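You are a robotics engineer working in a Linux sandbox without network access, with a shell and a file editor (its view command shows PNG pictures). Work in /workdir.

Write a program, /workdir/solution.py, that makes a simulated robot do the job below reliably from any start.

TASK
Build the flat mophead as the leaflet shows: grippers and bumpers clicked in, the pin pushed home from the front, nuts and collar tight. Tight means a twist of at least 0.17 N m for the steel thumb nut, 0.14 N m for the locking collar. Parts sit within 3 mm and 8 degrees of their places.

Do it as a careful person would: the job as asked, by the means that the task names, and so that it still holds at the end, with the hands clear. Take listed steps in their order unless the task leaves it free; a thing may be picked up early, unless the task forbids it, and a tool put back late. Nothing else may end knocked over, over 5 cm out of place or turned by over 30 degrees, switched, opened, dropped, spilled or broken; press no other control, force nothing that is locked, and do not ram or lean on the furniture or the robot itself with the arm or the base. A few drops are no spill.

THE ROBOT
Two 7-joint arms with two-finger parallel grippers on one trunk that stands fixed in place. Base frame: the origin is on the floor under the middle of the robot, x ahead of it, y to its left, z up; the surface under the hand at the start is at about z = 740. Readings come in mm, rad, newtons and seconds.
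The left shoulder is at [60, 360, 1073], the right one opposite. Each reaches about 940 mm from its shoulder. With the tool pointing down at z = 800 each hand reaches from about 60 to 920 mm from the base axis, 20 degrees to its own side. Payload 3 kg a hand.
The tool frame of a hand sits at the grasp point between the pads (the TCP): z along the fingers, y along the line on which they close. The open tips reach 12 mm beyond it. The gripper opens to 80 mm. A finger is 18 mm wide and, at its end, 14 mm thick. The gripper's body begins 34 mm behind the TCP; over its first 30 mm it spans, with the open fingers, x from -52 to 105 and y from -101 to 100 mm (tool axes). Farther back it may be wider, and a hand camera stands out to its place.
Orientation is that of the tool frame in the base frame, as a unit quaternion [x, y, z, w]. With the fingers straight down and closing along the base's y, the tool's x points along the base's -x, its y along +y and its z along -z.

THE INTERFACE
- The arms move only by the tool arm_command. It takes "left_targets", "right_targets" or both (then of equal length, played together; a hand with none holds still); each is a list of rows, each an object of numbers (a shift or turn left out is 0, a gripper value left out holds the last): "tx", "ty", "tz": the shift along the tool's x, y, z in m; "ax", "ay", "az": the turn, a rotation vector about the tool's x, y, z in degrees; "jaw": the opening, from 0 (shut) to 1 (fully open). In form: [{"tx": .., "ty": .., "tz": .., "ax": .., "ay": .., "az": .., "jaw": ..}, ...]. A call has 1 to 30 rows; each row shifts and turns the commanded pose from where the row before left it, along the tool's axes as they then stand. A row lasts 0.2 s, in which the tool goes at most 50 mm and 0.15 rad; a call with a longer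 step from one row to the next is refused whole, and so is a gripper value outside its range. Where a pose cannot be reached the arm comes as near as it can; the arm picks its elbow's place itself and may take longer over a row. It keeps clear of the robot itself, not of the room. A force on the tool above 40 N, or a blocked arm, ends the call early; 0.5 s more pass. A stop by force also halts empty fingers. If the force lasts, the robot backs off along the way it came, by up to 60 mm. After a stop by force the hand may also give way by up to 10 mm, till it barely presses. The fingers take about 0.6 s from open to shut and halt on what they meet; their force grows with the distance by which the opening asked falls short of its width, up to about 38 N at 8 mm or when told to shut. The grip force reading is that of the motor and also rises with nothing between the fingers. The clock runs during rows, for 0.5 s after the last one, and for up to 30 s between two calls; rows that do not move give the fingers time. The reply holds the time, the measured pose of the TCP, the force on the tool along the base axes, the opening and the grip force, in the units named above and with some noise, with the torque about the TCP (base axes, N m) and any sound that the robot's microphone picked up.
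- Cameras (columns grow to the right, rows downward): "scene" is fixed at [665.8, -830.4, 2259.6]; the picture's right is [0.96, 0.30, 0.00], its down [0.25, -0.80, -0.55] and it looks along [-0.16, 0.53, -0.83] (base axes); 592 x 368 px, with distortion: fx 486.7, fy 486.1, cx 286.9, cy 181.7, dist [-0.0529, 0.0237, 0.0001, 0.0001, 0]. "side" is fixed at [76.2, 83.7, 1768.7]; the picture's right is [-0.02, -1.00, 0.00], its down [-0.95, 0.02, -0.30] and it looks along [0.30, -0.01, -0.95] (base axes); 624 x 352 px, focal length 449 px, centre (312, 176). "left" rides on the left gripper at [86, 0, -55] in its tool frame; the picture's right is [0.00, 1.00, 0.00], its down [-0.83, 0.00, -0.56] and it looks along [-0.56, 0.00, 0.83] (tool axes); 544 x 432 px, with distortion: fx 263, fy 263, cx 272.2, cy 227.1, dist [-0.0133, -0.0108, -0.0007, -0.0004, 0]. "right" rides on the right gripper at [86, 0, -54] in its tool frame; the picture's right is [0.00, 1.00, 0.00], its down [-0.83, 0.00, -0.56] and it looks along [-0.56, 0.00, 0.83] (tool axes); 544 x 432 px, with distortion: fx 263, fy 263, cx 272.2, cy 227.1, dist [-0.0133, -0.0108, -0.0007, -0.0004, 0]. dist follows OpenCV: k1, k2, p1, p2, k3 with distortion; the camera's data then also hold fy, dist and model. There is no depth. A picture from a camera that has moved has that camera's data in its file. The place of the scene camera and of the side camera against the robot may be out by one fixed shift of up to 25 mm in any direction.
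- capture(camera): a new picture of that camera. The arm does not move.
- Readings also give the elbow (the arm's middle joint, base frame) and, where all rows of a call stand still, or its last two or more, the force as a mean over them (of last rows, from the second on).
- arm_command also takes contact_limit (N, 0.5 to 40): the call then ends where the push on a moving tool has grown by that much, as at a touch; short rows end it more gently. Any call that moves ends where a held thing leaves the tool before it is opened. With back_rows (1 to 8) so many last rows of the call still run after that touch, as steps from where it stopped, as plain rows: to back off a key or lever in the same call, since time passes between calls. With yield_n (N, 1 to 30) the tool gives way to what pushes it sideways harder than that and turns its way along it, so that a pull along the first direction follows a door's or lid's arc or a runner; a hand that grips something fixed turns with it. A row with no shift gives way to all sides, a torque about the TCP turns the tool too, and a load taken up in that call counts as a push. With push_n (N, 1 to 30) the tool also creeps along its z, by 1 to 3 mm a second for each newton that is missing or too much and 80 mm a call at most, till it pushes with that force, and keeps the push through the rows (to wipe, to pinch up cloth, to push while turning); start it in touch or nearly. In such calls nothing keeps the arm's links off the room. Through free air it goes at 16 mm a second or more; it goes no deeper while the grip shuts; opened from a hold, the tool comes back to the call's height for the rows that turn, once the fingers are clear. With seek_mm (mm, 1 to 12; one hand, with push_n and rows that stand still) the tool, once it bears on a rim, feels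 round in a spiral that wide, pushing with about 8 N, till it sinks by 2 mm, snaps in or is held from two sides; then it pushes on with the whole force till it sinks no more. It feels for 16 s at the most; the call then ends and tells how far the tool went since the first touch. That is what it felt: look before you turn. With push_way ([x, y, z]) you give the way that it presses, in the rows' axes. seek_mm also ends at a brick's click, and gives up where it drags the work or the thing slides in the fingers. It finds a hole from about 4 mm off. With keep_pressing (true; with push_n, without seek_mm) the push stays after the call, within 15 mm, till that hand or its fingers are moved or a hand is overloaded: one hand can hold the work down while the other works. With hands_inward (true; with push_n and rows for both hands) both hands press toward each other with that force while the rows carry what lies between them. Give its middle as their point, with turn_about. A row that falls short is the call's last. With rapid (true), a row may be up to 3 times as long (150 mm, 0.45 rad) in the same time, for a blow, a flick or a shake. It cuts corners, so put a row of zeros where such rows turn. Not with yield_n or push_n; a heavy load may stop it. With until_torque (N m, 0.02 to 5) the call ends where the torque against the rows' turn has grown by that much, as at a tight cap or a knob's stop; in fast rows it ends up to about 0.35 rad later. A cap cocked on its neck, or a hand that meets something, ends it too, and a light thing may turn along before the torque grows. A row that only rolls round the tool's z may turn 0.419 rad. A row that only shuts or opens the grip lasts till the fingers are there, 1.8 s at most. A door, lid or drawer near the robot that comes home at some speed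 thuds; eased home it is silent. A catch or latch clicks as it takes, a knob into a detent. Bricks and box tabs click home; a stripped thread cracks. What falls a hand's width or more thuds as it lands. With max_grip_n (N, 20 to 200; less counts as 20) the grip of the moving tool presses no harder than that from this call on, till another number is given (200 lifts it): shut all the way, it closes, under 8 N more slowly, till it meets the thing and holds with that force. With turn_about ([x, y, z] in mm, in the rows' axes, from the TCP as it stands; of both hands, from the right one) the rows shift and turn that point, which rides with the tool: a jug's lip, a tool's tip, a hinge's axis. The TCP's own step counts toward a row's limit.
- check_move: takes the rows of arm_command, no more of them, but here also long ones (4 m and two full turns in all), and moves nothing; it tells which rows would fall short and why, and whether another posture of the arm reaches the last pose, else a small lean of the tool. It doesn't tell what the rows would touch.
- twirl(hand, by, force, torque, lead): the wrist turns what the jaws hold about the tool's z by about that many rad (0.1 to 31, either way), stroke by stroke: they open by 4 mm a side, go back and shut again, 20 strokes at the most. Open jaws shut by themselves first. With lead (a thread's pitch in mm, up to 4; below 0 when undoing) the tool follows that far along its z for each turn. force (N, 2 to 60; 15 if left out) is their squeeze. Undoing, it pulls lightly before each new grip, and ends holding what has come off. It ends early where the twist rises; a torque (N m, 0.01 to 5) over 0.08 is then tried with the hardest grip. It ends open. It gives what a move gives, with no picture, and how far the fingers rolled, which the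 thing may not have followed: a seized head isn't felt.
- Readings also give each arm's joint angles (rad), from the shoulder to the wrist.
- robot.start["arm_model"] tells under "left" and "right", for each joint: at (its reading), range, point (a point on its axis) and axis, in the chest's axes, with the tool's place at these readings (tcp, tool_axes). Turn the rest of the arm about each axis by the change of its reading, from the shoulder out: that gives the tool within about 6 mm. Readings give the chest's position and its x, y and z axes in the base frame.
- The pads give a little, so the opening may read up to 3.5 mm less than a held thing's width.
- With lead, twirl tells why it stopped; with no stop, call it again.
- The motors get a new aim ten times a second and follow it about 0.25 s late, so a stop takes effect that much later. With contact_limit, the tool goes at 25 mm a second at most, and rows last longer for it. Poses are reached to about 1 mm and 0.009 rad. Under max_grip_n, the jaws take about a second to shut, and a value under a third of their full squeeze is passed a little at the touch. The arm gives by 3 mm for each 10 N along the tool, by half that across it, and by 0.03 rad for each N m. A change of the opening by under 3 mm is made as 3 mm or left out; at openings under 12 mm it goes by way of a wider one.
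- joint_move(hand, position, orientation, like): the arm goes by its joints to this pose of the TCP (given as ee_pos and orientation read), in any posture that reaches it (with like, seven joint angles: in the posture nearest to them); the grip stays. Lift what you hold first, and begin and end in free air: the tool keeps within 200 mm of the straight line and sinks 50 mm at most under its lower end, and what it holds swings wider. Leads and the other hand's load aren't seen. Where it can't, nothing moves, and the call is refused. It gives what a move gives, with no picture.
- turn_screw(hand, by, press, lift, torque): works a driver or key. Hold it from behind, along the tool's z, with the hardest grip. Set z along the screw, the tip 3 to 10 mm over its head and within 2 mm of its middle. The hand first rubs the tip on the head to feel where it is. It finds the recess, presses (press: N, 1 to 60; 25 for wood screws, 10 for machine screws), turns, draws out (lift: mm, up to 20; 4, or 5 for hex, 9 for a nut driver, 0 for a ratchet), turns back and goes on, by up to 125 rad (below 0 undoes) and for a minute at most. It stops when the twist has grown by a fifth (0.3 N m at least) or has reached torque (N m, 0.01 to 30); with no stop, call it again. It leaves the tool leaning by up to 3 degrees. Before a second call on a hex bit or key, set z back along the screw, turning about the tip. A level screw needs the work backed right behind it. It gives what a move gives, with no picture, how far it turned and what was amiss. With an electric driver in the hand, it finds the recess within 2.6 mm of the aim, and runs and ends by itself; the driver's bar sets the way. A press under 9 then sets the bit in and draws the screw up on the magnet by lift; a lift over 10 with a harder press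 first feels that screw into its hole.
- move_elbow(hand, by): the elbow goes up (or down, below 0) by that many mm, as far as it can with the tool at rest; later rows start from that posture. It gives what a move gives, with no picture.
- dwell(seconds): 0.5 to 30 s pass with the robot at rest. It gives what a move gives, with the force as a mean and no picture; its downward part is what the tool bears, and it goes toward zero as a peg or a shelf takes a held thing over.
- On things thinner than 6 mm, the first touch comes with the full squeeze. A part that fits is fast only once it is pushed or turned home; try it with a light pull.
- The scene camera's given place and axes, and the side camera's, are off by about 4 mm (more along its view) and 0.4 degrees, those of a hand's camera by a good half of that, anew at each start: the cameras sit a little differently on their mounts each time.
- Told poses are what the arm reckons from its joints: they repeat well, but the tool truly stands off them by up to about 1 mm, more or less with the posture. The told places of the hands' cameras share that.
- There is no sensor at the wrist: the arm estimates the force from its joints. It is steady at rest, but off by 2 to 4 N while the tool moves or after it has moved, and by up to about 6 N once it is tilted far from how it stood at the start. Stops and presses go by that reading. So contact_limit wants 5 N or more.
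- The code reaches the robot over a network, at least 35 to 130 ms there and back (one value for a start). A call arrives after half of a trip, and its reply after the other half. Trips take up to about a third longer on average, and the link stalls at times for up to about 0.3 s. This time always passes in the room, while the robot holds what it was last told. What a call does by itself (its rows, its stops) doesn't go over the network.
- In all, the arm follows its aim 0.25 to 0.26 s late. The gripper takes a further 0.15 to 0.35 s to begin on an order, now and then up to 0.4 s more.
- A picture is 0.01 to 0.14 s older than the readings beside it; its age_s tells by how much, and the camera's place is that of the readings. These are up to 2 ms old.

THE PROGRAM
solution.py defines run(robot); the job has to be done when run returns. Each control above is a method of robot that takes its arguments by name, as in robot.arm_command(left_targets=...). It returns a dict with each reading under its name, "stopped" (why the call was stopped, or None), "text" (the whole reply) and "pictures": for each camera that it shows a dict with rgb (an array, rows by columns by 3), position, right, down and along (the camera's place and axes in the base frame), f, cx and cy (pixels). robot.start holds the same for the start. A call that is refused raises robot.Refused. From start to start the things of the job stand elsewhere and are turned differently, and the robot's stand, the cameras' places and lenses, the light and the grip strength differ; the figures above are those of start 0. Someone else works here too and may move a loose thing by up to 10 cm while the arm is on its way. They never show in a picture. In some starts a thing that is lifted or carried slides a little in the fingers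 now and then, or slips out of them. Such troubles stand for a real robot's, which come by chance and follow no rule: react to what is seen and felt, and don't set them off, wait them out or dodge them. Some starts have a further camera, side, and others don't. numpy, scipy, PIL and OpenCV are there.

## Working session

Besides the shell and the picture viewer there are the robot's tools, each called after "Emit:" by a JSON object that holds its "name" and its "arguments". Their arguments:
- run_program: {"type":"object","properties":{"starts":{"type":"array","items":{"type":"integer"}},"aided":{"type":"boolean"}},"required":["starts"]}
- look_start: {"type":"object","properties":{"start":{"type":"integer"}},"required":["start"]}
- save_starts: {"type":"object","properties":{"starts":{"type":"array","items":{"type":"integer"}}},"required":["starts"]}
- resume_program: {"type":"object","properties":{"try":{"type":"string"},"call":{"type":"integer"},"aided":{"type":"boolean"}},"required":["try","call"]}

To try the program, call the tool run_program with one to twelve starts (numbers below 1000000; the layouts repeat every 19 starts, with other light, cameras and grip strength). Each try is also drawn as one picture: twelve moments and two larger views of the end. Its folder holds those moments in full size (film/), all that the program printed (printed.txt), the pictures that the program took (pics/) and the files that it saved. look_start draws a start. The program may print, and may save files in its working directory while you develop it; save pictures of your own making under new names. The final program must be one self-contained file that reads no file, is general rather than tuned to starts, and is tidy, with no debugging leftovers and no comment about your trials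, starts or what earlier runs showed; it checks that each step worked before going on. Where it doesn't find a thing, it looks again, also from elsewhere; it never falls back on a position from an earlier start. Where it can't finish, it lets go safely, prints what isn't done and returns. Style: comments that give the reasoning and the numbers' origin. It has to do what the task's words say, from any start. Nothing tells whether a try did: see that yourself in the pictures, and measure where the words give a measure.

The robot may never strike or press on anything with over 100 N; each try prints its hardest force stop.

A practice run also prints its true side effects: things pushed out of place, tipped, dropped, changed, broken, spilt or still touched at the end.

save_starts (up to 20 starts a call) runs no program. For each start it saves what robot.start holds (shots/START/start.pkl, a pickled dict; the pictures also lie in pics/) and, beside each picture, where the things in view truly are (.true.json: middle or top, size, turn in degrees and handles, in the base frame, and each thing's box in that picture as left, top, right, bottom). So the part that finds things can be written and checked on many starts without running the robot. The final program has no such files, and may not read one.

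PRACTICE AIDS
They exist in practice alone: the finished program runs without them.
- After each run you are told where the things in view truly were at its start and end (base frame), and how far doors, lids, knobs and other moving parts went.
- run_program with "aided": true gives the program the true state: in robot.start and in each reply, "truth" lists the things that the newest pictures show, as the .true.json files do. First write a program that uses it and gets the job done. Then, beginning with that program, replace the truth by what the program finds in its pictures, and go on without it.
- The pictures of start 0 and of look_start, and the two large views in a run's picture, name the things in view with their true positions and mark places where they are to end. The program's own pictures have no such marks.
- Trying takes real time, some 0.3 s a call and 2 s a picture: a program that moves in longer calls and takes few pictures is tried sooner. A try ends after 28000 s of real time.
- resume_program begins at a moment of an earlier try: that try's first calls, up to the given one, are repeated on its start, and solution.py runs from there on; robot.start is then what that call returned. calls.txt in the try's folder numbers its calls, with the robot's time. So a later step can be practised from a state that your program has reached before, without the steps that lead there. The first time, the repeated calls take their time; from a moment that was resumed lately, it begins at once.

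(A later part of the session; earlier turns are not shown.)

```bash
cd /workdir && cat src/c_find.py src/d_arm.py
```

```text
# ---------------------------------------------------------------------------------------------
# Finding: blobs of a part's tone tell where to try its shape, and its edges tell if it is there.
# ---------------------------------------------------------------------------------------------

CELL = 2.5
XS, YS = np.arange(200, 1020, CELL), np.arange(-640, 680, CELL)     # all that the arms can reach


class Search:
    """The tones of some views, in which what is already accounted for is marked as hidden."""

    def __init__(self, views):
        self.views, self.known = views, []
        self.rays = [view.rays(mesh(*(np.arange(0, n, 2) for n in view.size))) for view in views]
        self.tones = [view.map('tones').astype(np.int8) for view in views]
        for k, view in enumerate(views):
            # Beyond 62 degrees from plumb, the least height throws a thing far out of place.
            flat = -self.rays[k][:, 2] < 0.47 * np.linalg.norm(self.rays[k], axis=1)
            self.tones[k][self._spread(k, flat) | self.silhouette(k, *view.hand[0][:2], 3)] = HIDDEN
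            self.tones[k][[0, -1]] = self.tones[k][:, [0, -1]] = HIDDEN

    def _spread(self, k, marks):
        width, height = self.views[k].size
        return marks.reshape((width + 1) // 2, -1).T.repeat(2, 0).repeat(2, 1)[:height, :width]

    def silhouette(self, k, shape, pose, grow):
        camera, rays = self.views[k].camera.p, self.rays[k]
        eye = pose.inv(camera)
        points = np.vstack([solid.outline(eye, 20)[0] for solid in shape])
        middle, radius = pose(points.mean(0)) - camera, np.linalg.norm(points - points.mean(0), axis=1).max() + grow + 10
        near = np.linalg.norm(np.cross(rays, middle), axis=1) < radius * np.linalg.norm(rays, axis=1)
        near[near] = np.isfinite(first_hit(shape, eye, rays[near] @ pose.R, grow)[0])
        return self._spread(k, near)

    def explain(self, shape, pose, grow=3.0, only=TONES):
        self.known.append((shape, pose))
        for k, tones in enumerate(self.tones):
            tones[self.silhouette(k, shape, pose, grow) & np.isin(tones, [TONES.index(t) for t in only])] = HIDDEN

    def at(self, k, pixels):
        column, row = np.moveaxis(np.clip(pixels + 0.5, 0, self.views[k].size - 1).astype(int), -1, 0)
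        return self.tones[k][row, column]

    def plan(self, tones, height):
        """For each cell of a level grid: the share of the views that show one of the tones there."""
        points = mesh(XS, YS, [TABLE + height])
        seen = np.array([self.at(k, view.project(points)) for k, view in enumerate(self.views)])
        hits = np.isin(seen, [TONES.index(t) for t in tones]).sum(0)
        return (hits / np.maximum((seen != HIDDEN).sum(0), 1)).reshape(len(XS), -1).astype(np.float32)

    def table_edges(self):
        """The x of the table's front edge, the y of its right and left edge, and how much darker
        it is beyond these two. The edges are the strongest long steps of brightness."""
        points, light = mesh(XS, YS, [TABLE]), []
        for k, view in enumerate(self.views):
            pixels = view.project(points).reshape(len(XS), -1, 2)
            light.append(np.ma.array(view.sample('log', pixels)[..., 2], mask=self.at(k, pixels) == HIDDEN))
        light = np.ma.stack(light)
        middle = light[:, (XS > 480) & (XS < 780)]
        ahead = np.ma.median(abs(light[:, 4:] - light[:, :-4]), 0)[:, np.abs(YS) < 350].filled(0)
        aside = np.ma.median(abs(middle[..., 4:] - middle[..., :-4]), 0).filled(0)
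        front = XS[2:-2][(np.percentile(ahead, 25, axis=1) * (XS[2:-2] < 600)).argmax()]
        edges = {s: YS[2:-2][(np.percentile(aside, 25, axis=0) * (s * YS[2:-2] > 250)).argmax()] for s in SIDES}

        def brightness(y):
            return np.ma.median(middle[..., np.abs(YS - y) < 15])

        return front, edges, {s: brightness(y - s * 30) - brightness(y + s * 45) for s, y in edges.items()}

    def blobs(self, tones, within, least):
        """The cells of each patch of the tones that has least mm2 or more, the largest first."""
        mask = cv2.morphologyEx(((self.plan(tones, 10) > 0.45) & within).astype(np.uint8), cv2.MORPH_OPEN, np.ones((2, 2)))
        count, names = cv2.connectedComponents(mask)
        blobs = [np.argwhere(names == n) * CELL + (XS[0], YS[0]) for n in range(1, count)]
        return sorted((blob for blob in blobs if len(blob) * CELL ** 2 >= least), key=len, reverse=True)

    def slide(self, points, tones, reach, step):
        """The level shift that lays most of the points on their tones, and the share that it does."""
        shifts = mesh(*[np.arange(-reach, reach + 0.1, step)] * 2, [0])
        middle, hits, seen = points.mean(0), 0, 0
        for k, view in enumerate(self.views):
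            pixels = view.project(points)
            if (self.at(k, pixels) != HIDDEN).any():
                under = self.at(k, pixels + (view.project(middle + shifts) - view.project(middle))[:, None])
                # A hidden point speaks neither for a place nor against it.
                hits, seen = hits + ((under == tones) + 0.3 * (under == HIDDEN)).sum(1), seen + len(points)
        score = hits / max(seen, 1) - 1e-4 * np.linalg.norm(shifts, axis=1)
        return shifts[score.argmax()], score.max()

    def likeness(self, shape, pose):
        """How the shape's silhouette and the patch of its tones overlap, from 0 to 1."""
        own = [TONES.index(solid.tone) for solid in shape if solid.tone in TONES]
        both = either = 0
        for k, tones in enumerate(self.tones):
            inside = self.silhouette(k, shape, pose, 0) & (tones != HIDDEN)
            if inside.any():
                toned = np.isin(tones, own) & self.silhouette(k, shape, pose, 6)
                both, either = both + (inside & toned).sum(), either + (inside | toned).sum()
        return both / max(either, 100)

    def near(self, spot, count=4):
        """The views that show a spot from the least distance."""
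        views = [view for view in self.views if view.shows(np.array([spot]))[0]]
        return sorted(views, key=lambda view: norm(view.camera.p - spot))[:count]

    def identify(self, kind, blob, rests):
        """The best fit of a part in one of its resting poses on a blob, with its likeness."""
        shape, spot = SHAPES[kind], (*blob.mean(0), TABLE)
        reach = np.clip(np.ptp(blob, axis=0).max() / 2, 9, 36) // 3 * 3
        trials = []
        for rest, yaws in rests:
            points, tones = skin(shape, rest, 5)
            points, tones = points[tones != 'hole'], np.array([TONES.index(t) for t in tones[tones != 'hole']])
            thin = max(1, len(points) // 120)
            for yaw in yaws:
                place = level(*spot, yaw)
                shift, score = self.slide(place(points[::thin]), tones[::thin], reach, 3)
                trials.append((score, place.moved(shift), rest, points, tones))
        # Tones alone can't tell a shaft from the grey plate under it, so the edges rank the trials.
        views, best = self.near(np.add(spot, (0, 0, 10))) or self.views, max(trial[0] for trial in trials)
        trials = [trial for trial in trials if trial[0] > (0.5 if kind == 'pin' else 0.8) * best]
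        trials.sort(key=lambda trial: -trial[0] / 2 - fit_shape(views[:2], shape, trial[1] @ trial[2], (3, 3, 1, 0, 0, 3), (), (3,)).share)
        fits = []
        for _, place, rest, points, tones in trials[:TRIALS[kind]]:
            pose = place.moved(self.slide(place(points), tones, 4.5, 1.5)[0]) @ rest
            fits.append(fit_shape(views, shape, pose, slack_at_rest(kind, pose, 3, 10), self.known, (5, 3, 2, 2)))
        if not fits:
            return Fit(level(*spot)), 0.0
        best = max(fits, key=lambda fit: fit.share + 0.25 * bore_shows(views, kind, fit.pose))
        return best, self.likeness(shape, best.pose)

    def bar(self, taken, length, behind, yaws, closed):
        """The place of a long patch in the plan: length by behind, bare in front and at the ends,
        and bare at the back if it is closed. Its origin is in the middle of its front edge."""
        offsets = np.arange(-100, 101) * CELL
        trials = []
        for yaw in yaws:
            u, v, _ = level(0, 0, 0, yaw).inv(mesh(offsets, offsets, [0])).T.reshape(3, len(offsets), -1)
            along, deep = np.abs(u) < length / 2, (v > 0) & (v < behind)
            ends = (np.abs(u) < length / 2 + 20) & ~along & deep
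            sides = along & ~deep & (v > -12) & (v < behind + 12 * closed)
            kernel = (along & deep) / (along & deep).sum() - 0.7 * sides / sides.sum() - 0.3 * ends / ends.sum()
            _, score, _, (j, i) = cv2.minMaxLoc(cv2.filter2D(taken, -1, kernel, borderType=cv2.BORDER_CONSTANT))
            trials.append((score, level(XS[i], YS[j], TABLE, yaw)))
        return max(trials, key=lambda trial: trial[0])


def rests_of(kind):
    """The ways in which a part lies, each with the turns about the vertical that tell it apart."""
    def every(step, period=360):
        return np.arange(0, period, step)

    if kind == 'pin':
        # On the table its tip dips by 6 degrees; on the pin rest, or half on it, it lies higher.
        return [(Pose((8, 0, z), rot('y', dip)), every(15)) for z, dip in ((7.2, 6), (11, 0), (8, -6), (11, 14))]
    rests = [(Pose(), {'gripper': [0], 'nut': [0], 'collar': [0], 'clamp': every(10)}.get(kind, every(10, 180)))]
    if kind == 'socket':
        rests += [(Pose((-48, 0, z), rot('y', lean) @ rot('z', roll)), every(15))
                  for z, lean in ((15.7, 90), (9, 76)) for roll in every(45, 180)]
    return rests


TRIALS = {'gripper': 1, 'nut': 1, 'collar': 1, 'bumper': 2, 'fork': 3, 'clamp': 6, 'socket': 6, 'pin': 6}


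def upright(pose):
    return pose.R[2, 2] > np.cos(np.radians(20))


def slack_at_rest(kind, pose, shift, turn):
    """How far a fit may move a part that lies on the table, in the part's own freedoms."""
    if kind == 'pin':
        return shift, shift, 1.5, 0, 4, turn
    if not upright(pose):
        return shift, shift, shift, turn, turn, 2 * turn
    return shift, shift, 1, 0, 0, turn * (kind not in ROUND)


def bore_shows(views, kind, pose):
    """Nuts and clamps are told from other grey things by a dark bore: 1 if it shows, 0 if not."""
    if kind not in ('nut', 'clamp'):
        return 1.0
    bore = SHAPES[kind][-1]
    angles = spaced(0, 2 * np.pi, 0.6)
    ring = np.c_[np.cos(angles), np.sin(angles), 0 * angles]
    darker = []
    for view in views:
        inner, outer = (view.sample('log', view.project(pose((*bore.at, bore.span[1]) + radius * ring))[None])[0, :, 2]
                        for radius in (1.0, bore.radius + 3.5))
        darker.append(np.median(outer) - inner.mean())
    return float(np.clip(np.median(darker) / 0.4, 0, 1))


# ---------------------------------------------------------------------------------------------
# Moving
# ---------------------------------------------------------------------------------------------

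class Trouble(Exception):
    """A step did not go as it should; it may be tried again."""


class Refusal(Trouble):
    """The robot would not make a move."""


class Link:
    """The robot, with its latest readings."""

    def __init__(self, robot):
        self.robot, self.readings = robot, robot.start
        self.snaps = 0      # how often a part was heard to click in

    def call(self, control, **arguments):
        try:
            reply = getattr(self.robot, control)(**arguments)
        except self.robot.Refused as refusal:
            raise Refusal(f'{control} was refused: {refusal}') from None
        if 'left_ee_pos' in reply:
            self.readings = reply
        self.snaps += any('snap' in line or 'click' in line for line in reply['text'].split('\n') if 'heard' in line)
        return reply


def as_row(step):
    return dict(zip(('tx', 'ty', 'tz', 'ax', 'ay', 'az'), map(float, np.r_[step[:3] / 1000, step[3:]])))


STILL = {'tx': 0.0}


class Arm:
    def __init__(self, link, name):
        self.link, self.name = link, name
        self.side = 1 if name == 'left' else -1
        start = link.robot.start
        model = start['arm_model'][name]
        chest = Pose(start['chest position'], np.array(start['chest axes']).T)
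        self.zero, self.limits = np.array(model['at']), np.array(model['range'])
        self.pivots, self.axes = chest(model['point']), np.array(model['axis']) @ chest.R.T
        self.tool_at_zero = chest @ Pose(model['tcp'], Rotation.from_matrix(np.array(model['tool_axes']).T).as_matrix())
        self.parked = downward((440, 370 * self.side, 1035), 0, -20)
        self.fix, self.tint, self.mounts = Pose(), None, []
        # The thing in the jaws, its pose in the tool's axes, its width and how it was first seen there.
        self.load = self.inhand = self.held_width = self.sighted = None

    def read(self, what):
        return self.link.readings[f'{self.name}_{what}']

    @property
    def pose(self):
        return Pose(self.read('ee_pos'), Rotation.from_quat(self.read('orientation')).as_matrix())

    @property
    def joints(self):
        return np.array(self.read('joint angles'), float)

    @property
    def width(self):
        return float(self.read('grip_width'))

    @property
    def force(self):
        return np.array(self.read('ft_force'), float)

    def forward(self, joints):
        """The tool's pose at these joint angles (rad), and a point on each joint's axis, and the axes."""
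        chain, pivots, axes = Pose(), [], []
        for pivot, axis, angle in zip(self.pivots, self.axes, joints - self.zero):
            pivots.append(chain(pivot))
            axes.append(chain.R @ axis)
            turn = cv2.Rodrigues(axis * angle)[0]
            chain = chain @ Pose(pivot - turn @ pivot, turn)
        return chain @ self.tool_at_zero, np.array(pivots), np.array(axes)

    def solve(self, pose, near=None, flipped=False):
        """Joint angles that reach the pose well within their ranges, or None.

        Unless a posture is given to stay near, the third joint is held at 0. The elbow then stands
        straight over the line from shoulder to wrist, farthest from walls, table and other arm.
        flipped asks for the posture in which the forearm is rolled over.
        """
        if near is None:
            out = pose.p - 200 * pose.R[:, 2] - self.pivots[0]
            bearing = np.arctan2(out[1], out[0])
            middle = self.limits[6].mean()
            roll = wrap(self.side * (np.radians(pose.yaw) - bearing) - middle, 2 * np.pi) + middle
            near = [-self.side * bearing, 0.4, 0] + ([2.2, -1.9, 0.6, -0.5] if flipped else [2.0, 0, 0.8, roll])
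        joints, free = np.array(near, float), [0, 1, 3, 4, 5, 6]
        for _ in range(20):
            tool, pivots, axes = self.forward(joints)
            error = np.r_[pose.p - tool.p, cv2.Rodrigues(pose.R @ tool.R.T)[0].ravel()]
            if norm(error[:3]) < 0.2 and norm(error[3:]) < 0.002:
                return joints if self.leeway(joints) > 0 else None
            jacobian = np.vstack([np.cross(axes, tool.p - pivots).T, axes.T])
            step = np.linalg.lstsq(jacobian[:, free], error, rcond=1e-7)[0]
            joints[free] += step * min(1.0, 0.5 / np.abs(step).max())
        return None

    def leeway(self, joints):
        """The least room that a joint has (rad). Under 0.7 rad the elbow is all but straight."""
        return min((joints - self.limits[:, 0]).min() - 0.04, (self.limits[:, 1] - joints).min() - 0.04, joints[3] - 0.7)

    def move(self, control, **arguments):
        reply = self.link.call(control, **arguments)
        if self.load and 'left the tool' in (reply['stopped'] or ''):
            lost, self.load = self.load, None
            raise Trouble(f'the {PARTS[lost.kind].name} has slipped from the fingers')
        return reply

    def rows(self, rows, **options):
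        for first in range(0, len(rows), 30):
            reply = self.move('arm_command', **{f'{self.name}_targets': rows[first:first + 30]}, **options)
            if reply['stopped']:
                break
        return reply

    def line(self, *goals, stride=40.0, rest=0, **options):
        """Goes straight through the goals, stride mm a row at most, and then rests for some rows."""
        rows, here = [], self.pose
        for goal in goals:
            whole = here.to(goal)
            count = int(max(1, np.ceil(norm(whole[:3]) / stride), np.ceil(norm(whole[3:]) / 7)))
            way = [here.nudged(whole * k / count) for k in range(count + 1)]
            rows += [as_row(a.to(b)) for a, b in zip(way, way[1:])]
            here = goal
        return self.rows(rows + [STILL] * rest, **options)

    def arrived(self, reply, goal):
        if reply['stopped'] or norm(self.pose.p - goal.p) > 8:
            raise Trouble(f"the {self.name} hand was held up: {reply['stopped'] or 'out of reach'}")

    def go(self, *goals, **options):
        """A move through free air. Rows count from the commanded pose, which the tool may not have had."""
        if max(np.abs(self.pose.to(goal)).max() for goal in goals) > 0.4:
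            reply = self.line(*goals, **options)
            if not reply['stopped'] and norm(self.pose.p - goals[-1].p) > 3:
                reply = self.line(goals[-1], **options)
            self.arrived(reply, goals[-1])

    def feel(self, goal, limit=5, stride=1.5):
        """Goes slowly till it touches something, and tells if it did."""
        return bool(self.line(goal, stride=stride, contact_limit=limit)['stopped'])

    def push(self, force, way=(0, 0, -1), **options):
        """Presses along a direction of the base frame."""
        way = self.pose.R.T @ way
        if force > 20 and 'seek_mm' not in options:
            # Built up in one go, the push would overshoot by half.
            self.rows([STILL] * 4, push_n=force / 2, push_way=way.tolist())
        self.rows([STILL] * 8, push_n=force, push_way=way.tolist(), **options)
        if not options:
            # A plain push leaves the commanded pose ahead of the tool, by what the arm has given.
            self.rows([as_row(np.r_[-force * way * (0.15, 0.15, 0.3), 0, 0, 0])])

    def posture(self, pose, joints=None):
        """Goes by the joints, into the given posture or else any. Tells if the robot found a way."""
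        like = {} if joints is None else {'like': joints.tolist()}
        try:
            reply = self.move('joint_move', hand=self.name, position=pose.p.tolist(),
                              orientation=Rotation.from_matrix(pose.R).as_quat().tolist(), **like)
        except Refusal:
            return False
        self.arrived(reply, pose)
        return True

    def swing(self, pose):
        """Goes by the joints from one place high over the table to another."""
        if norm(self.pose.to(pose)) > 5 and not (self.posture(pose, self.solve(pose)) or self.posture(pose)):
            raise Trouble(f'the {self.name} arm finds no way')

    def jaw(self, width):
        if abs(width - self.width) > 1:
            self.rows([{'jaw': float(np.clip(width / 80, 0, 1))}])

    def view_of(self, picture):
        view = View(picture, self.fix, self.tint)
        # The camera's pose is told in finer steps than the tool's, so the tool is placed from it.
        self.mounts.append(view.told.inv @ self.pose)
        mount = Pose(np.median([m.p for m in self.mounts], axis=0), Rotation.from_matrix([m.R for m in self.mounts]).mean().as_matrix())
        view.tool = view.told @ mount
        view.hand = [(fingers(self.width), view.tool, 1.5)]
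        return view

    def calibrate(self, views):
        """Learns the camera's place on its mount and its colour cast from views over the table."""
        fixes = sorted((camera_fix(view, self.width) for view in views), key=lambda fix: -fix[1])[:3]
        self.fix = Pose(np.median([fix.p for fix, _ in fixes], axis=0), fixes[0][0].R)
        top = mesh(np.arange(460, 700, 8), np.arange(-380, 400, 8), [TABLE])
        self.tint = np.median(np.vstack([view.sample('log', view.project(top[view.shows(top)])[None])[0] for view in views]), 0)
        for view in views:
            view.camera, view.tint = view.told @ self.fix, self.tint

    def look(self):
        return self.view_of(self.link.call('capture', camera=self.name)['pictures'][self.name])
```

```bash
cd /workdir && cat src/e_bench.py src/f_plan.py; cat dev/debug.py
```

```text
# ---------------------------------------------------------------------------------------------
# What is known of the bench
# ---------------------------------------------------------------------------------------------

class Thing:
    """Something on the table. The hands keep pad mm off its cloud of surface points."""

    def __init__(self, kind, pose, shape=None, pad=4.0):
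        self.kind, self.shape, self.pad = kind, shape or SHAPES[kind], pad
        self.move(pose)

    def move(self, pose):
        self.pose = pose
        self.cloud, self.tones = skin(self.shape, pose, 10 if self.kind == 'leaflet' else 5)

    @property
    def tipped(self):
        return self.kind != 'pin' and not upright(self.pose)


def clutter(blob):
    """A patch that is no part. The tallest such thing, the socket's stand, is 22 mm high."""
    middle, size, yaw = cv2.minAreaRect(blob.astype(np.float32))
    return Thing('clutter', level(*middle, TABLE, yaw), [Box(*[(-s / 2, s / 2) for s in size], (0, 22))])


# The tones in the order of search, the parts that have them, and the least patch (mm2) that can be one.
TONED = (('black', ['socket'], 150), ('green', ['fork'], 400), ('yellow', ['bumper'], 400), ('blue', ['gripper'], 200),
         ('red', ['collar', 'pin'], 80), ('grey', ['clamp', 'nut'], 100))
# The share of edges, the likeness and the bore that a part must show. Colour alone tells the coloured
# ones; the grey ones have to be told from the socket's stand and the pin's rest.
PROOF = {'clamp': (0.65, 0.6, 0.5), 'nut': (0.6, 0.2, 0.6), 'pin': (0.52, 0.25, 0), 'other': (0.5, 0.55, 0)}


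class Bench:
    def __init__(self):
        self.frame = None
        self.built = []         # (kind, seat) of each part that is on the frame
        self.loose = []
        self.fixed = []         # the leaflet, and clutter
        self.top = None         # the table's front edge, and its right and left edge
        self.walls = {}

    @property
    def things(self):
        return [self.frame] * bool(self.frame) + self.loose + self.fixed

    def assembly(self, without=None):
        """The frame with its parts. Only what is clicked in sits exactly enough to place the frame by."""
        return SHAPES['frame'] + [Placed(solid, seat, kind in ('gripper', 'bumper'))
                                  for kind, seat in self.built if seat is not without for solid in SHAPES[kind]]

    def open_seats(self, kind):
        return [seat for seat in PARTS[kind].seats if (kind, seat) not in self.built]

    def set_built(self, built):
        self.built = built
        self.frame = Thing('frame', self.frame.pose, self.assembly(), 0)

    def survey(self, views, leniency=0.0):
        """Finds everything anew, from views that cover the table."""
        search = Search(views)
        if self.top is None:
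            front, edges, darker = search.table_edges()
            self.top = front, edges[-1], edges[1]
            # Beyond a free edge the floor shows, darker by 0.8 or more; else a wall stands 30 mm off it.
            self.walls = {side: side * edges[side] + 25 for side in SIDES if darker[side] < 0.55}
        front, right, left = self.top
        within = (XS > front + 5)[:, None] & (YS > right + 5) & (YS < left - 8)

        edge = search.bar(search.plan(TONES[1:], 8) * within, 380, 90, np.arange(-180, 0, 2), True)[1]
        rough = edge @ level(0, 45, 0)
        fit = fit_shape(search.near(rough.p) or views, self.assembly(), rough, (4, 4, 0, 0, 0, 1.5), (), (8, 5, 3, 2, 2))
        if fit.share < 0.5:
            raise Trouble('the frame is not in sight')
        self.frame = Thing('frame', level(*fit.pose.p[:2], TABLE, fit.pose.yaw), self.assembly(), 0)
        search.explain(self.frame.shape, self.frame.pose)

        foot = search.bar(search.plan(TONES[1:], 0) * within, 420, 16, np.arange(-120, -60, 1.5), False)[1]
        self.loose, self.fixed = [], [Thing('leaflet', foot, pad=8)]
        search.explain(SHAPES['leaflet'], foot, 5)
        within &= (XS < foot.p[0] + 150)[:, None]

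        for tone, kinds, least in TONED:
            # A second round takes apart what lay in one patch.
            for _ in range(2):
                self.find_parts(search, search.blobs([tone], within, least), kinds, leniency)
        # What is left over is clutter, but for the shade inside the collar.
        collars = [thing.pose.p[:2] for thing in self.loose if thing.kind == 'collar']
        self.fixed += [clutter(blob) for blob in search.blobs(TONES[1:-1], within, 100)
                       if all(norm(blob.mean(0) - middle) > 15 for middle in collars)]

    def missing(self, kind):
        return len(self.open_seats(kind)) - sum(thing.kind == kind for thing in self.loose)

    def find_parts(self, search, blobs, kinds, leniency):
        found = []
        for k, blob in enumerate(blobs):
            for kind in filter(self.missing, kinds):
                fit, likeness = search.identify(kind, blob, rests_of(kind))
                shown = np.array([fit.share, likeness, bore_shows(search.near(fit.pose.p) or search.views, kind, fit.pose)])
                if (shown >= np.array(PROOF.get(kind, PROOF['other'])) - leniency).all():
                    found.append((shown.sum(), k, kind, fit.pose))
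        taken = set()
        for _, k, kind, pose in sorted(found, key=lambda entry: -entry[0]):
            if k not in taken and self.missing(kind):
                taken.add(k)
                self.loose.append(Thing(kind, pose.at_height(TABLE) if kind != 'pin' and upright(pose) else pose))
                search.explain(SHAPES[kind], pose)

    def hiding(self, but=None):
        """What may stand in a line of sight."""
        return [(thing.shape, thing.pose) for thing in [self.frame] + self.loose if thing is not but]

    def check_unmoved(self, view):
        """Someone else works here: each coloured part in plain view of an empty hand must be where it was."""
        for thing in self.loose:
            points = thing.cloud[thing.tones != 'hole']
            seen = view.shows(points, self.hiding(thing))
            if thing.kind in ('nut', 'clamp', 'pin') or seen.mean() < 0.7 or norm((points[0] - view.camera.p)[:2]) > 260:
                continue
            column, row = view.project(points[seen]).round().astype(int).T
            if (view.map('tones')[row, column] == TONES.index(thing.shape[0].tone)).mean() < 0.3:
                raise Trouble(f'a {PARTS[thing.kind].name} is no longer where it was')

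    def rooms(self, tool, boxes, skip=(), enough=30.0):
        """How far boxes in a tool's axes stay from each wall and each thing, up to enough."""
        corners = tool(np.vstack([box.corners for box in boxes]))
        rooms = [wall - (side * corners[:, 1]).max() for side, wall in self.walls.items()]
        lo, hi, back = corners.min(0) - enough, corners.max(0) + enough, tool.inv
        for thing in self.things:
            points = back(thing.cloud[((thing.cloud > lo) & (thing.cloud < hi)).all(1)])
            near = len(points) and thing not in skip
            rooms.append(min(box.distance(points).min() for box in boxes) - thing.pad if near else enough)
        return np.array(rooms + [enough])

    def arm_room(self, arm, joints):
        """How far wrist and forearm stay from the walls, from what is tall and from the other hand, parked.
        They are taken as balls; the forearm's flat side stands out by 130 mm along the wrist's axis."""
        tool, pivots, axes = arm.forward(joints)
        wrist, elbow = pivots[5], pivots[3]
        balls = np.array([tool((0, 0, -135)), tool((0, 0, -200)), wrist, (wrist + elbow) / 2, elbow,
                          wrist + 70 * axes[5], wrist - 70 * axes[5]])
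        radii = np.array([60, 60, 65, 75, 80, 60, 60])
        rooms = [wall - (side * balls[:, 1] + radii).max() for side, wall in self.walls.items()]
        other = arm.parked(HAND_CORNERS) * (1, -1, 1) + (0, 35 * arm.side, 0)
        tall = np.vstack([other] + [thing.cloud[thing.cloud[:, 2] > TABLE + 60] for thing in self.things])
        return min(rooms + [(np.linalg.norm(tall[:, None] - balls, axis=2) - radii).min()])

    def free_spots(self, near, room, skip=()):
        """Places on the table with so much room round them, the nearest first."""
        front, right, left = self.top
        behind = self.fixed[0].pose.p[0] if self.fixed else 700
        spots = mesh(np.arange(front + 60, behind - 40, 25), np.arange(right + 60, left - 60, 25))
        taken = np.vstack([thing.cloud[::2, :2] for thing in self.things if thing not in skip])
        spots = [spot for spot in spots if np.linalg.norm(taken - spot, axis=1).min() > room]
        return sorted(spots, key=lambda spot: norm(spot - near[:2]))


# ---------------------------------------------------------------------------------------------
# Planning: which hand takes a part, how, and by which way it gets there
# ---------------------------------------------------------------------------------------------

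# start: the part's pose, as the grip counts it. grip: the tool in the part's axes. width: the part's,
# between the jaws. seat: on the frame, or None if the part is only laid elsewhere. place: where it goes.
Plan = namedtuple('Plan', 'cost thing arm start grip width seat place')
PIN_TILT = -40      # with the camera up, hand and camera clear the socket while the pin goes in
PIN_REST = Pose((0, 0, 7.0), rot('y', 6))
PIN_HOLD = PIN_REST.inv @ downward((-16.5, 0, 16), 180, PIN_TILT)    # the tips stay behind the head's underside


def grip_of(thing, hold, tilt):
    """The tool's pose in a part's axes. A tilted hand turns about the middle of its hold, 6 mm past
    the TCP, and rises by as much as the corner of its tips would sink."""
    (yaw, x, y, _), angle = hold, np.radians(abs(tilt))
    height = PARTS[thing.kind].height - 6 + 9 * np.sin(angle) - 6.4 * (1 - np.cos(angle))
    grip = downward((x, y, height), yaw, tilt) @ Pose((0, 0, -6))
    # The pin is taken by the middle of its head, however it dips.
    return thing.pose.inv @ level(*thing.pose((-8, 0, 0)), thing.pose.yaw) @ grip if thing.kind == 'pin' else grip


def at_rest(kind, spot, yaw):
    return level(*spot, TABLE, yaw) @ (PIN_REST if kind == 'pin' else Pose())


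def copies(kind, pose):
    """The poses in which a part looks just the same."""
    step = 15 if kind in ROUND else 360 if kind in ('clamp', 'pin') else 180
    return [pose @ level(0, 0, 0, yaw) for yaw in range(0, 360, step)]


def cheapest(options):
    best = min(options, key=lambda option: option[0], default=(np.inf,))
    return best if np.isfinite(best[0]) else None


class Planner:
    def __init__(self, bench, arms):
        self.bench, self.arms = bench, arms

    def cost(self, arm, tool, width, skip=(), lifts=(0, 50, 115), flipped=False):
        """How awkward it is to come down to this pose of the tool: inf if it can't be done."""
        boxes = hand(width)
        if arm.side * tool.p[1] < -210 or min(tool(box.corners)[:, 2].min() for box in boxes[6:]) < TABLE + 8:
            return np.inf
        rooms = np.minimum.reduce([self.bench.rooms(tool.raised(lift), boxes, skip) for lift in (0, 25, 50)])
        if rooms.min() < -2:
            return np.inf
        joints, leeway = None, np.inf
        for lift in lifts:
            joints = arm.solve(tool.raised(lift), joints, flipped)
            if joints is None or self.bench.arm_room(arm, joints) < 5:
                return np.inf
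            leeway = min(leeway, arm.leeway(joints))
        # Tight places count most, then joints near their ends, a twisted wrist and a reach across.
        return ((np.maximum(12 - rooms, 0) ** 2).sum() / 8 + 40 * max(0.3 - leeway, 0)
                + abs(joints[6] - arm.limits[6].mean()) / 2 + max(-arm.side * tool.p[1], 0) / 50)

    def pickings(self, thing, arms, holds, tilts):
        """The ways to take a part, the plainest first: each with its price, the hand, the grip and the width."""
        ways = [(abs(tilt) + 0.5 * norm(hold[1:3]) + 4 * (hold[3] != holds[0][3]), arm, grip_of(thing, hold, tilt), hold[3])
                for tilt in tilts for hold in holds for arm in arms]
        return sorted(ways, key=lambda way: way[0])

    def transfer(self, thing, goals, holds, tilts=(0, -12, 12, -22, 22), arms=None):
        """The best way for one hand to take a part to one of the goals, each a seat (or None) and a pose."""
        # The pin's rest is made for the fingers to pass beside the pin.
        skip = [thing] + [other for other in self.bench.fixed[1:]
                          if thing.kind == 'pin' and norm((other.pose.p - thing.pose.p)[:2]) < 45]
        best = None
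        for price, arm, grip, width in self.pickings(thing, arms or self.arms, holds, tilts):
            if best and best.cost < price + 3:
                break
            pick = cheapest((self.cost(arm, pose @ grip, width + 12, skip), pose) for pose in copies(thing.kind, thing.pose))
            put = pick and cheapest((self.cost(arm, pose @ grip, width + 10, [thing], (0, 60, 90)), seat, pose)
                                    for seat, goal in goals for pose in copies(thing.kind, goal))
            if put and not (best and best.cost < price + pick[0] + put[0]):
                best = Plan(price + pick[0] + put[0], thing, arm, pick[1], grip, width, *put[1:])
        return best

    def mounting(self, thing):
        if thing.kind == 'pin':
            return self.pinning(thing)
        # A part is pushed home, so it is held near its middle.
        return self.transfer(thing, [(seat, self.bench.frame.pose @ seat) for seat in self.bench.open_seats(thing.kind)],
                             [hold for hold in PARTS[thing.kind].holds if norm(hold[1:3]) < 20])

    def pinning(self, thing):
        """The pin lies too low to be taken at the slant at which it goes in, unless there is room
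        round it. So it is first laid at a free spot; this plans for that, by a hand that can go on."""
        plans = []
        for arm in self.arms:
            home, ahead = (self.bench.frame.pose @ PARTS['pin'].seats[0] @ Pose((-gap, 0, 0)) @ PIN_HOLD for gap in (0, 60))
            cost = self.cost(arm, ahead, 14, [thing], (0, 50), True)
            if np.isfinite(cost) and arm.solve(home, flipped=True) is not None:
                places = (at_rest('pin', spot, yaw) for spot in self.bench.free_spots(thing.pose.p, 48, [thing])[:90:2]
                          for yaw in (180, 135, 225))
                roomy = (place for place in places if self.cost(arm, place @ PIN_HOLD, 24, [thing]) < 6)
                plan = self.transfer(thing, [(None, place) for place in itertools.islice(roomy, 5)],
                                     PARTS['pin'].holds[:1], (0, -12, 12, -22, -35), [arm])
                plans += [plan._replace(cost=plan.cost + cost, seat=PARTS['pin'].seats[0])] if plan else []
        return cheapest(plans)

    def handy_places(self, thing, arms, away=None):
        """Free places where a part is easy to take again, the nearest first, and far from the point away."""
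        kind = thing.kind
        yaws = (180,) if kind == 'pin' else (0, 90, 180, 270) if kind == 'clamp' else (0,) if kind in ROUND else (0, 90)
        spots = [spot for spot in self.bench.free_spots(thing.pose.p, 62, [thing]) if away is None or norm(spot - away[:2]) > 160]
        for spot, yaw in itertools.product(spots[:240:3], yaws):
            place = at_rest(kind, spot, yaw)
            grip = grip_of(Thing(kind, place), PARTS[kind].holds[0], 0)
            if any(self.cost(arm, pose @ grip, 45, [thing]) < 4 for pose in copies(kind, place)[::3] for arm in arms):
                yield place

    def relay(self, thing, away=None):
        goals = [(None, place) for place in itertools.islice(self.handy_places(thing, self.arms, away), 8)]
        return self.transfer(thing, goals, PARTS[thing.kind].holds, (0, -12, 12, -22, 22, -35))

    def righting(self, thing):
        """A way to stand up a part that lies on its side. The hand comes at a slant, from the part's
        top end, and ends at the opposite slant."""
        axis = thing.pose.R[:, 2]
        middle, heading = thing.pose((0, 0, 58)), np.degrees(np.arctan2(axis[1], axis[0]))
        width, plans = PARTS[thing.kind].holds[0][3], []
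        places = {arm: list(itertools.islice(self.handy_places(thing, [arm], self.bench.frame.pose.p), 6)) for arm in self.arms}
        for arm, tilt in itertools.product(self.arms, (-25, -35, -42, -48)):
            grasp = downward(middle, heading, tilt) @ Pose((0, 0, -2))
            grip, cost = thing.pose.inv @ grasp, self.cost(arm, grasp, width + 12, [thing]) - tilt / 4
            turned = (place @ level(0, 0, 0, yaw) for place in places[arm] for yaw in range(0, 360, 30))
            put = np.isfinite(cost) and cheapest((self.cost(arm, place @ grip, width + 10, [thing]), place) for place in turned)
            plans += [Plan(cost + put[0], thing, arm, thing.pose, grip, width, None, put[1])] if put else []
        return cheapest(plans)

    def next_move(self, kind, moved):
        """The handiest part of a kind and its seat, or else a move that brings that nearer.
        What was moved before is not moved again."""
        things = [thing for thing in self.bench.loose if thing.kind == kind and not thing.tipped]
        # A part that lies on its side may rest on the one that is wanted, or hide it.
        tipped = [other for other in self.bench.loose if other.tipped
                  and (not things or any(np.linalg.norm(other.cloud - thing.pose.p, axis=1).min() < 35 for thing in things))]
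        plan = next(filter(None, map(self.righting, sorted(tipped, key=lambda other: other.kind != kind))), None)
        if plan or not things:
            return plan
        plan = cheapest(filter(None, map(self.mounting, things)))
        if plan and plan.cost < 45:
            return plan
        thing = plan.thing if plan else things[0]
        relay = None if thing in moved else self.relay(thing)
        if plan or relay:
            return relay if not plan or relay and relay.cost + 25 < plan.cost else plan
        others = [other for other in self.bench.loose if other is not thing and other not in moved and not other.tipped]
        others = [other for other in others if norm(other.pose.p - thing.pose.p) < (130 if other.kind == 'socket' else 90)]
        return next(filter(None, (self.relay(other, thing.pose.p) for other in others)), None)

    def freeing_pin(self):
        """A move for the pin, if it lies where the built-up frame will bar the hand from it."""
        pins = [thing for thing in self.bench.loose if thing.kind == 'pin']
        later = copy.copy(self.bench)
        later.loose = pins
        later.set_built([(kind, seat) for kind in list(PARTS)[:-2] for seat in PARTS[kind].seats])
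        return None if not pins or Planner(later, self.arms).pinning(pins[0]) else self.relay(pins[0])

    def putting_down(self, arm):
        """The nearest free place for what a hand holds."""
        kind, spots = arm.load.kind, self.bench.free_spots(arm.pose.p, 50)
        for spot in spots[::3]:
            places = (at_rest(kind, spot, yaw) for yaw in range(0, 360, 30))
            best = cheapest((self.cost(arm, place.raised(6) @ arm.inhand.inv, arm.width + 10), place) for place in places)
            if best:
                return best[1]
        raise Trouble(f'there is no free place for the {PARTS[kind].name}')

    def screwing(self, kind, tcp):
        """The hand, the yaw at which its strokes begin, and their length."""
        yaws, options = np.arange(-180, 180, 20), []
        for arm in self.arms:
            # The part in the jaws is the frame's own, so the frame is left out.
            costs = np.array([self.cost(arm, downward(tcp, yaw), PARTS[kind].holds[0][3] + 12, [self.bench.frame], (0, 50)) for yaw in yaws])
            for first, steps in itertools.product(range(len(yaws)), (8, 6, 4, 2)):
                options.append((costs[first - np.arange(steps + 1)].max() + 3 * (8 - steps), arm, yaws[first], 20 * steps))
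        return cheapest(options)

    def clear_way(self, arm, first, last):
        """If hand, load and wrist stay clear while the joints go evenly from one posture to the other."""
        boxes = hand(arm.width)
        if arm.load:
            points = (arm.inhand @ arm.load.pose.inv)(arm.load.cloud)
            boxes.append(Box(*zip(points.min(0), points.max(0))))
        corners, rooms = np.vstack([box.corners for box in boxes]), []
        for share in np.linspace(0, 1, int(np.abs(last - first).max() / 0.04) + 3):
            joints = first + share * (last - first)
            tool = arm.forward(joints)[0]
            rooms.append(min(self.bench.rooms(tool, boxes).min(), self.bench.arm_room(arm, joints) + 10,
                             tool(corners)[:, 2].min() - TABLE - 10))
        # The ends may lie nearer to a wall or to the leaflet than the way between them should.
        return min(rooms) > max(8, min(20, rooms[0] - 3, rooms[-1] - 3))

    def routes(self, arm, goal, flipped=False):
        """The clear ways, the lowest first: the pose to rise to, and the pose and posture to go to,
        over the goal. What slips from a low hand does not fall far."""
        rises = sorted({max(arm.pose.p[2], TABLE + height) for height in (0, 65, 95, 130, 170, 230, 290)})
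        falls = sorted({max(goal.p[2], TABLE + height) for height in (0, 95, 130, 170, 230, 290)})
        firsts = {z: arm.solve(arm.pose.at_height(z), arm.joints) if z > arm.pose.p[2] else arm.joints for z in rises}
        lasts = {z: arm.solve(goal.at_height(z), flipped=flipped) for z in falls}
        start = arm.pose
        for rise, fall in sorted(itertools.product(rises, falls), key=lambda pair: 2 * pair[0] + pair[1]):
            if firsts[rise] is not None and lasts[fall] is not None and self.clear_way(arm, firsts[rise], lasts[fall]):
                yield start.at_height(rise), goal.at_height(fall), lasts[fall]


# ======================= development hooks =======================
import pickle, sys, time, traceback, builtins
np.set_printoptions(precision=2, suppress=True, linewidth=200)
_log = open('log.txt', 'w'); _n = [0, 0]; _job = [None]; _pics = [0]
def log(*a):
    t = _job[0].link.readings.get('time_s', 0) if _job[0] else 0
    _log.write(f'[{_n[0]} t{t:.0f}] ' + ' '.join(map(str, a)) + '\n'); _log.flush()
def print(*a):
    log('PRINT', *a); builtins.print(f'[{_n[0]}]', *a)
def _extra(rep):
    skip = ('left_', 'right_', 'chest', 'time_s', 'left joints', 'right joints', 'stops so far')
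    return ' | '.join(l for l in rep['text'].split('\n') if not l.startswith(skip))
def _callers():
    return '<'.join(f.name for f in traceback.extract_stack()[::-1] if f.name in dir(Job) and not f.name.startswith('_') and f.name not in ('attempt', 'fit_part'))
_call = Link.call
def _logged(self, control, **kw):
    _n[0] += 1
    rep = _call(self, control, **kw)
    if control != 'capture':
        name = kw.get('hand') or ('left' if 'left_targets' in kw else 'right')
        arm = _job[0].arms[name == 'right']
        opts = {k: v for k, v in kw.items() if k in ('contact_limit', 'push_n', 'seek_mm', 'by', 'torque')}
        ex = _extra(rep)
        log(' ', _callers(), name[0].upper(), 'J' if control == 'joint_move' else len(kw.get(name + '_targets', [])), opts or '', arm.pose, f"F{arm.force} Mz{arm.read('moment')[2]} w{arm.width} g{arm.read('gripper_force')}", ex[:230] if rep['stopped'] or 'heard' in ex or 'seek_mm' in kw or control == 'twirl' else '')
    elif rep.get('truth'):
        t = rep['truth']; t = t.get('things', []) if isinstance(t, dict) else t
        pickle.dump(t, open(f'truth{_n[0]:04d}.pkl', 'wb'))
    return rep
Link.call = _logged
_look = Arm.look
def _kept(self):
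    view = _look(self); view.n = _n[0]
    rgb = cv2.imencode('.png', view.rgb)[1] if KEEP_RGB else None
    _pics[0] += 1
    pickle.dump((rgb, view.camera.p, view.camera.R, view.focal, view.centre, view.dist, view.tool.p, view.tool.R, self.width, self.tint, self.name, _pics[0], _callers()), open(f'v{_n[0]:04d}.pkl', 'wb'))
    return view
Arm.look = _kept
_fit_shape = fit_shape
_fits = []
def fit_shape(views, shape, pose, slack, others=(), reaches=(6, 4, 2.5, 2)):
    fit = _fit_shape(views, shape, pose, slack, others, reaches)
    who = _callers()
    if not who.startswith('survey'):
        kind = next((k for k, s in SHAPES.items() if s is shape), 'frame' if len(shape) > 15 else 'held')
        log('    FIT', who, kind, fit.pose, f'share {fit.share:.2f} n {fit.count} d', pose.to(fit.pose))
        _fits.append((views[0].n, kind, who, fit.pose.p, fit.pose.R, fit.share, [(e.view.project(fit.pose(e.points)), e.weight * (np.abs(e.misses(fit.pose)) < 1)) for e in fit.edges if e.view is views[0]]))
    return fit
_survey = Bench.survey
def _surveyed(self, views, leniency=0.0):
    _survey(self, views, leniency)
    log('SURVEY frame', self.frame.pose, 'leaf', self.fixed[0].pose, self.top, self.walls, [(t.kind, t.pose) for t in self.loose], 'clutter', [t.pose.p[:2].round() for t in self.fixed[1:]])
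    log('  fix', [(a.fix.p, a.tint) for a in _job[0].arms])
Bench.survey = _surveyed
_next = Planner.next_move
def _planned(self, kind, moved):
    B = self.bench
    pickle.dump(dict(top=B.top, walls=B.walls, frame=(B.frame.pose.p, B.frame.pose.R), built=[(k, PARTS[k].seats.index(s)) for k, s in B.built],
                     loose=[(t.kind, t.pose.p, t.pose.R) for t in B.loose], leaf=(B.fixed[0].pose.p, B.fixed[0].pose.R),
                     clutter=[(t.pose.p, t.pose.R, t.shape[0].hi) for t in B.fixed[1:]]), open(f'bench{_n[0]:04d}.pkl', 'wb'))
    p = _next(self, kind, moved)
    log('PLAN', kind, p and (p.thing.kind, round(p.cost, 1), p.arm.name, 'grasp', p.start @ p.grip, 'w', p.width, 'seat', p.seat, 'tool', p.place @ p.grip))
    return p
Planner.next_move = _planned
_follow = Job.follow_load
def _followed(self, arm, view):
    before = arm.inhand
    out = _follow(self, arm, view)
    if arm.inhand is not before: print('slide', arm.load.kind, (arm.inhand @ before.inv).p, turn_of((arm.inhand @ before.inv).R))
    return out
Job.follow_load = _followed
_attempt = Job.attempt
def _attempted(self, step, tries=6):
    log('STEP', getattr(step, 'args', step))
    return _attempt(self, step, TRIES)
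Job.attempt = _attempted
_init = Job.__init__
def _inited(self, robot):
    _job[0] = self; _init(self, robot)
    self.bench.built = [(k, PARTS[k].seats[i]) for k, i in BUILT]
    self.tight = [s for k, s in self.bench.built if k in TIGHT]
    if robot.start['time_s'] > 1 and RESUME_LIFT:
        for arm in self.arms:
            if arm.pose.p[2] < 900: arm.line(arm.pose.at_height(940))
Job.__init__ = _inited
_run = run
def run(robot):
    t0 = time.process_time()
    try:
        _run(robot)
    except Exception:
        print(traceback.format_exc()[-900:])
    pickle.dump(_fits, open('fits.pkl', 'wb'))
    print('cpu', round(time.process_time() - t0), 'pics', _pics[0])
KEEP_RGB, TRIES, BUILT, TIGHT, RESUME_LIFT = True, 3, [], [], True
```

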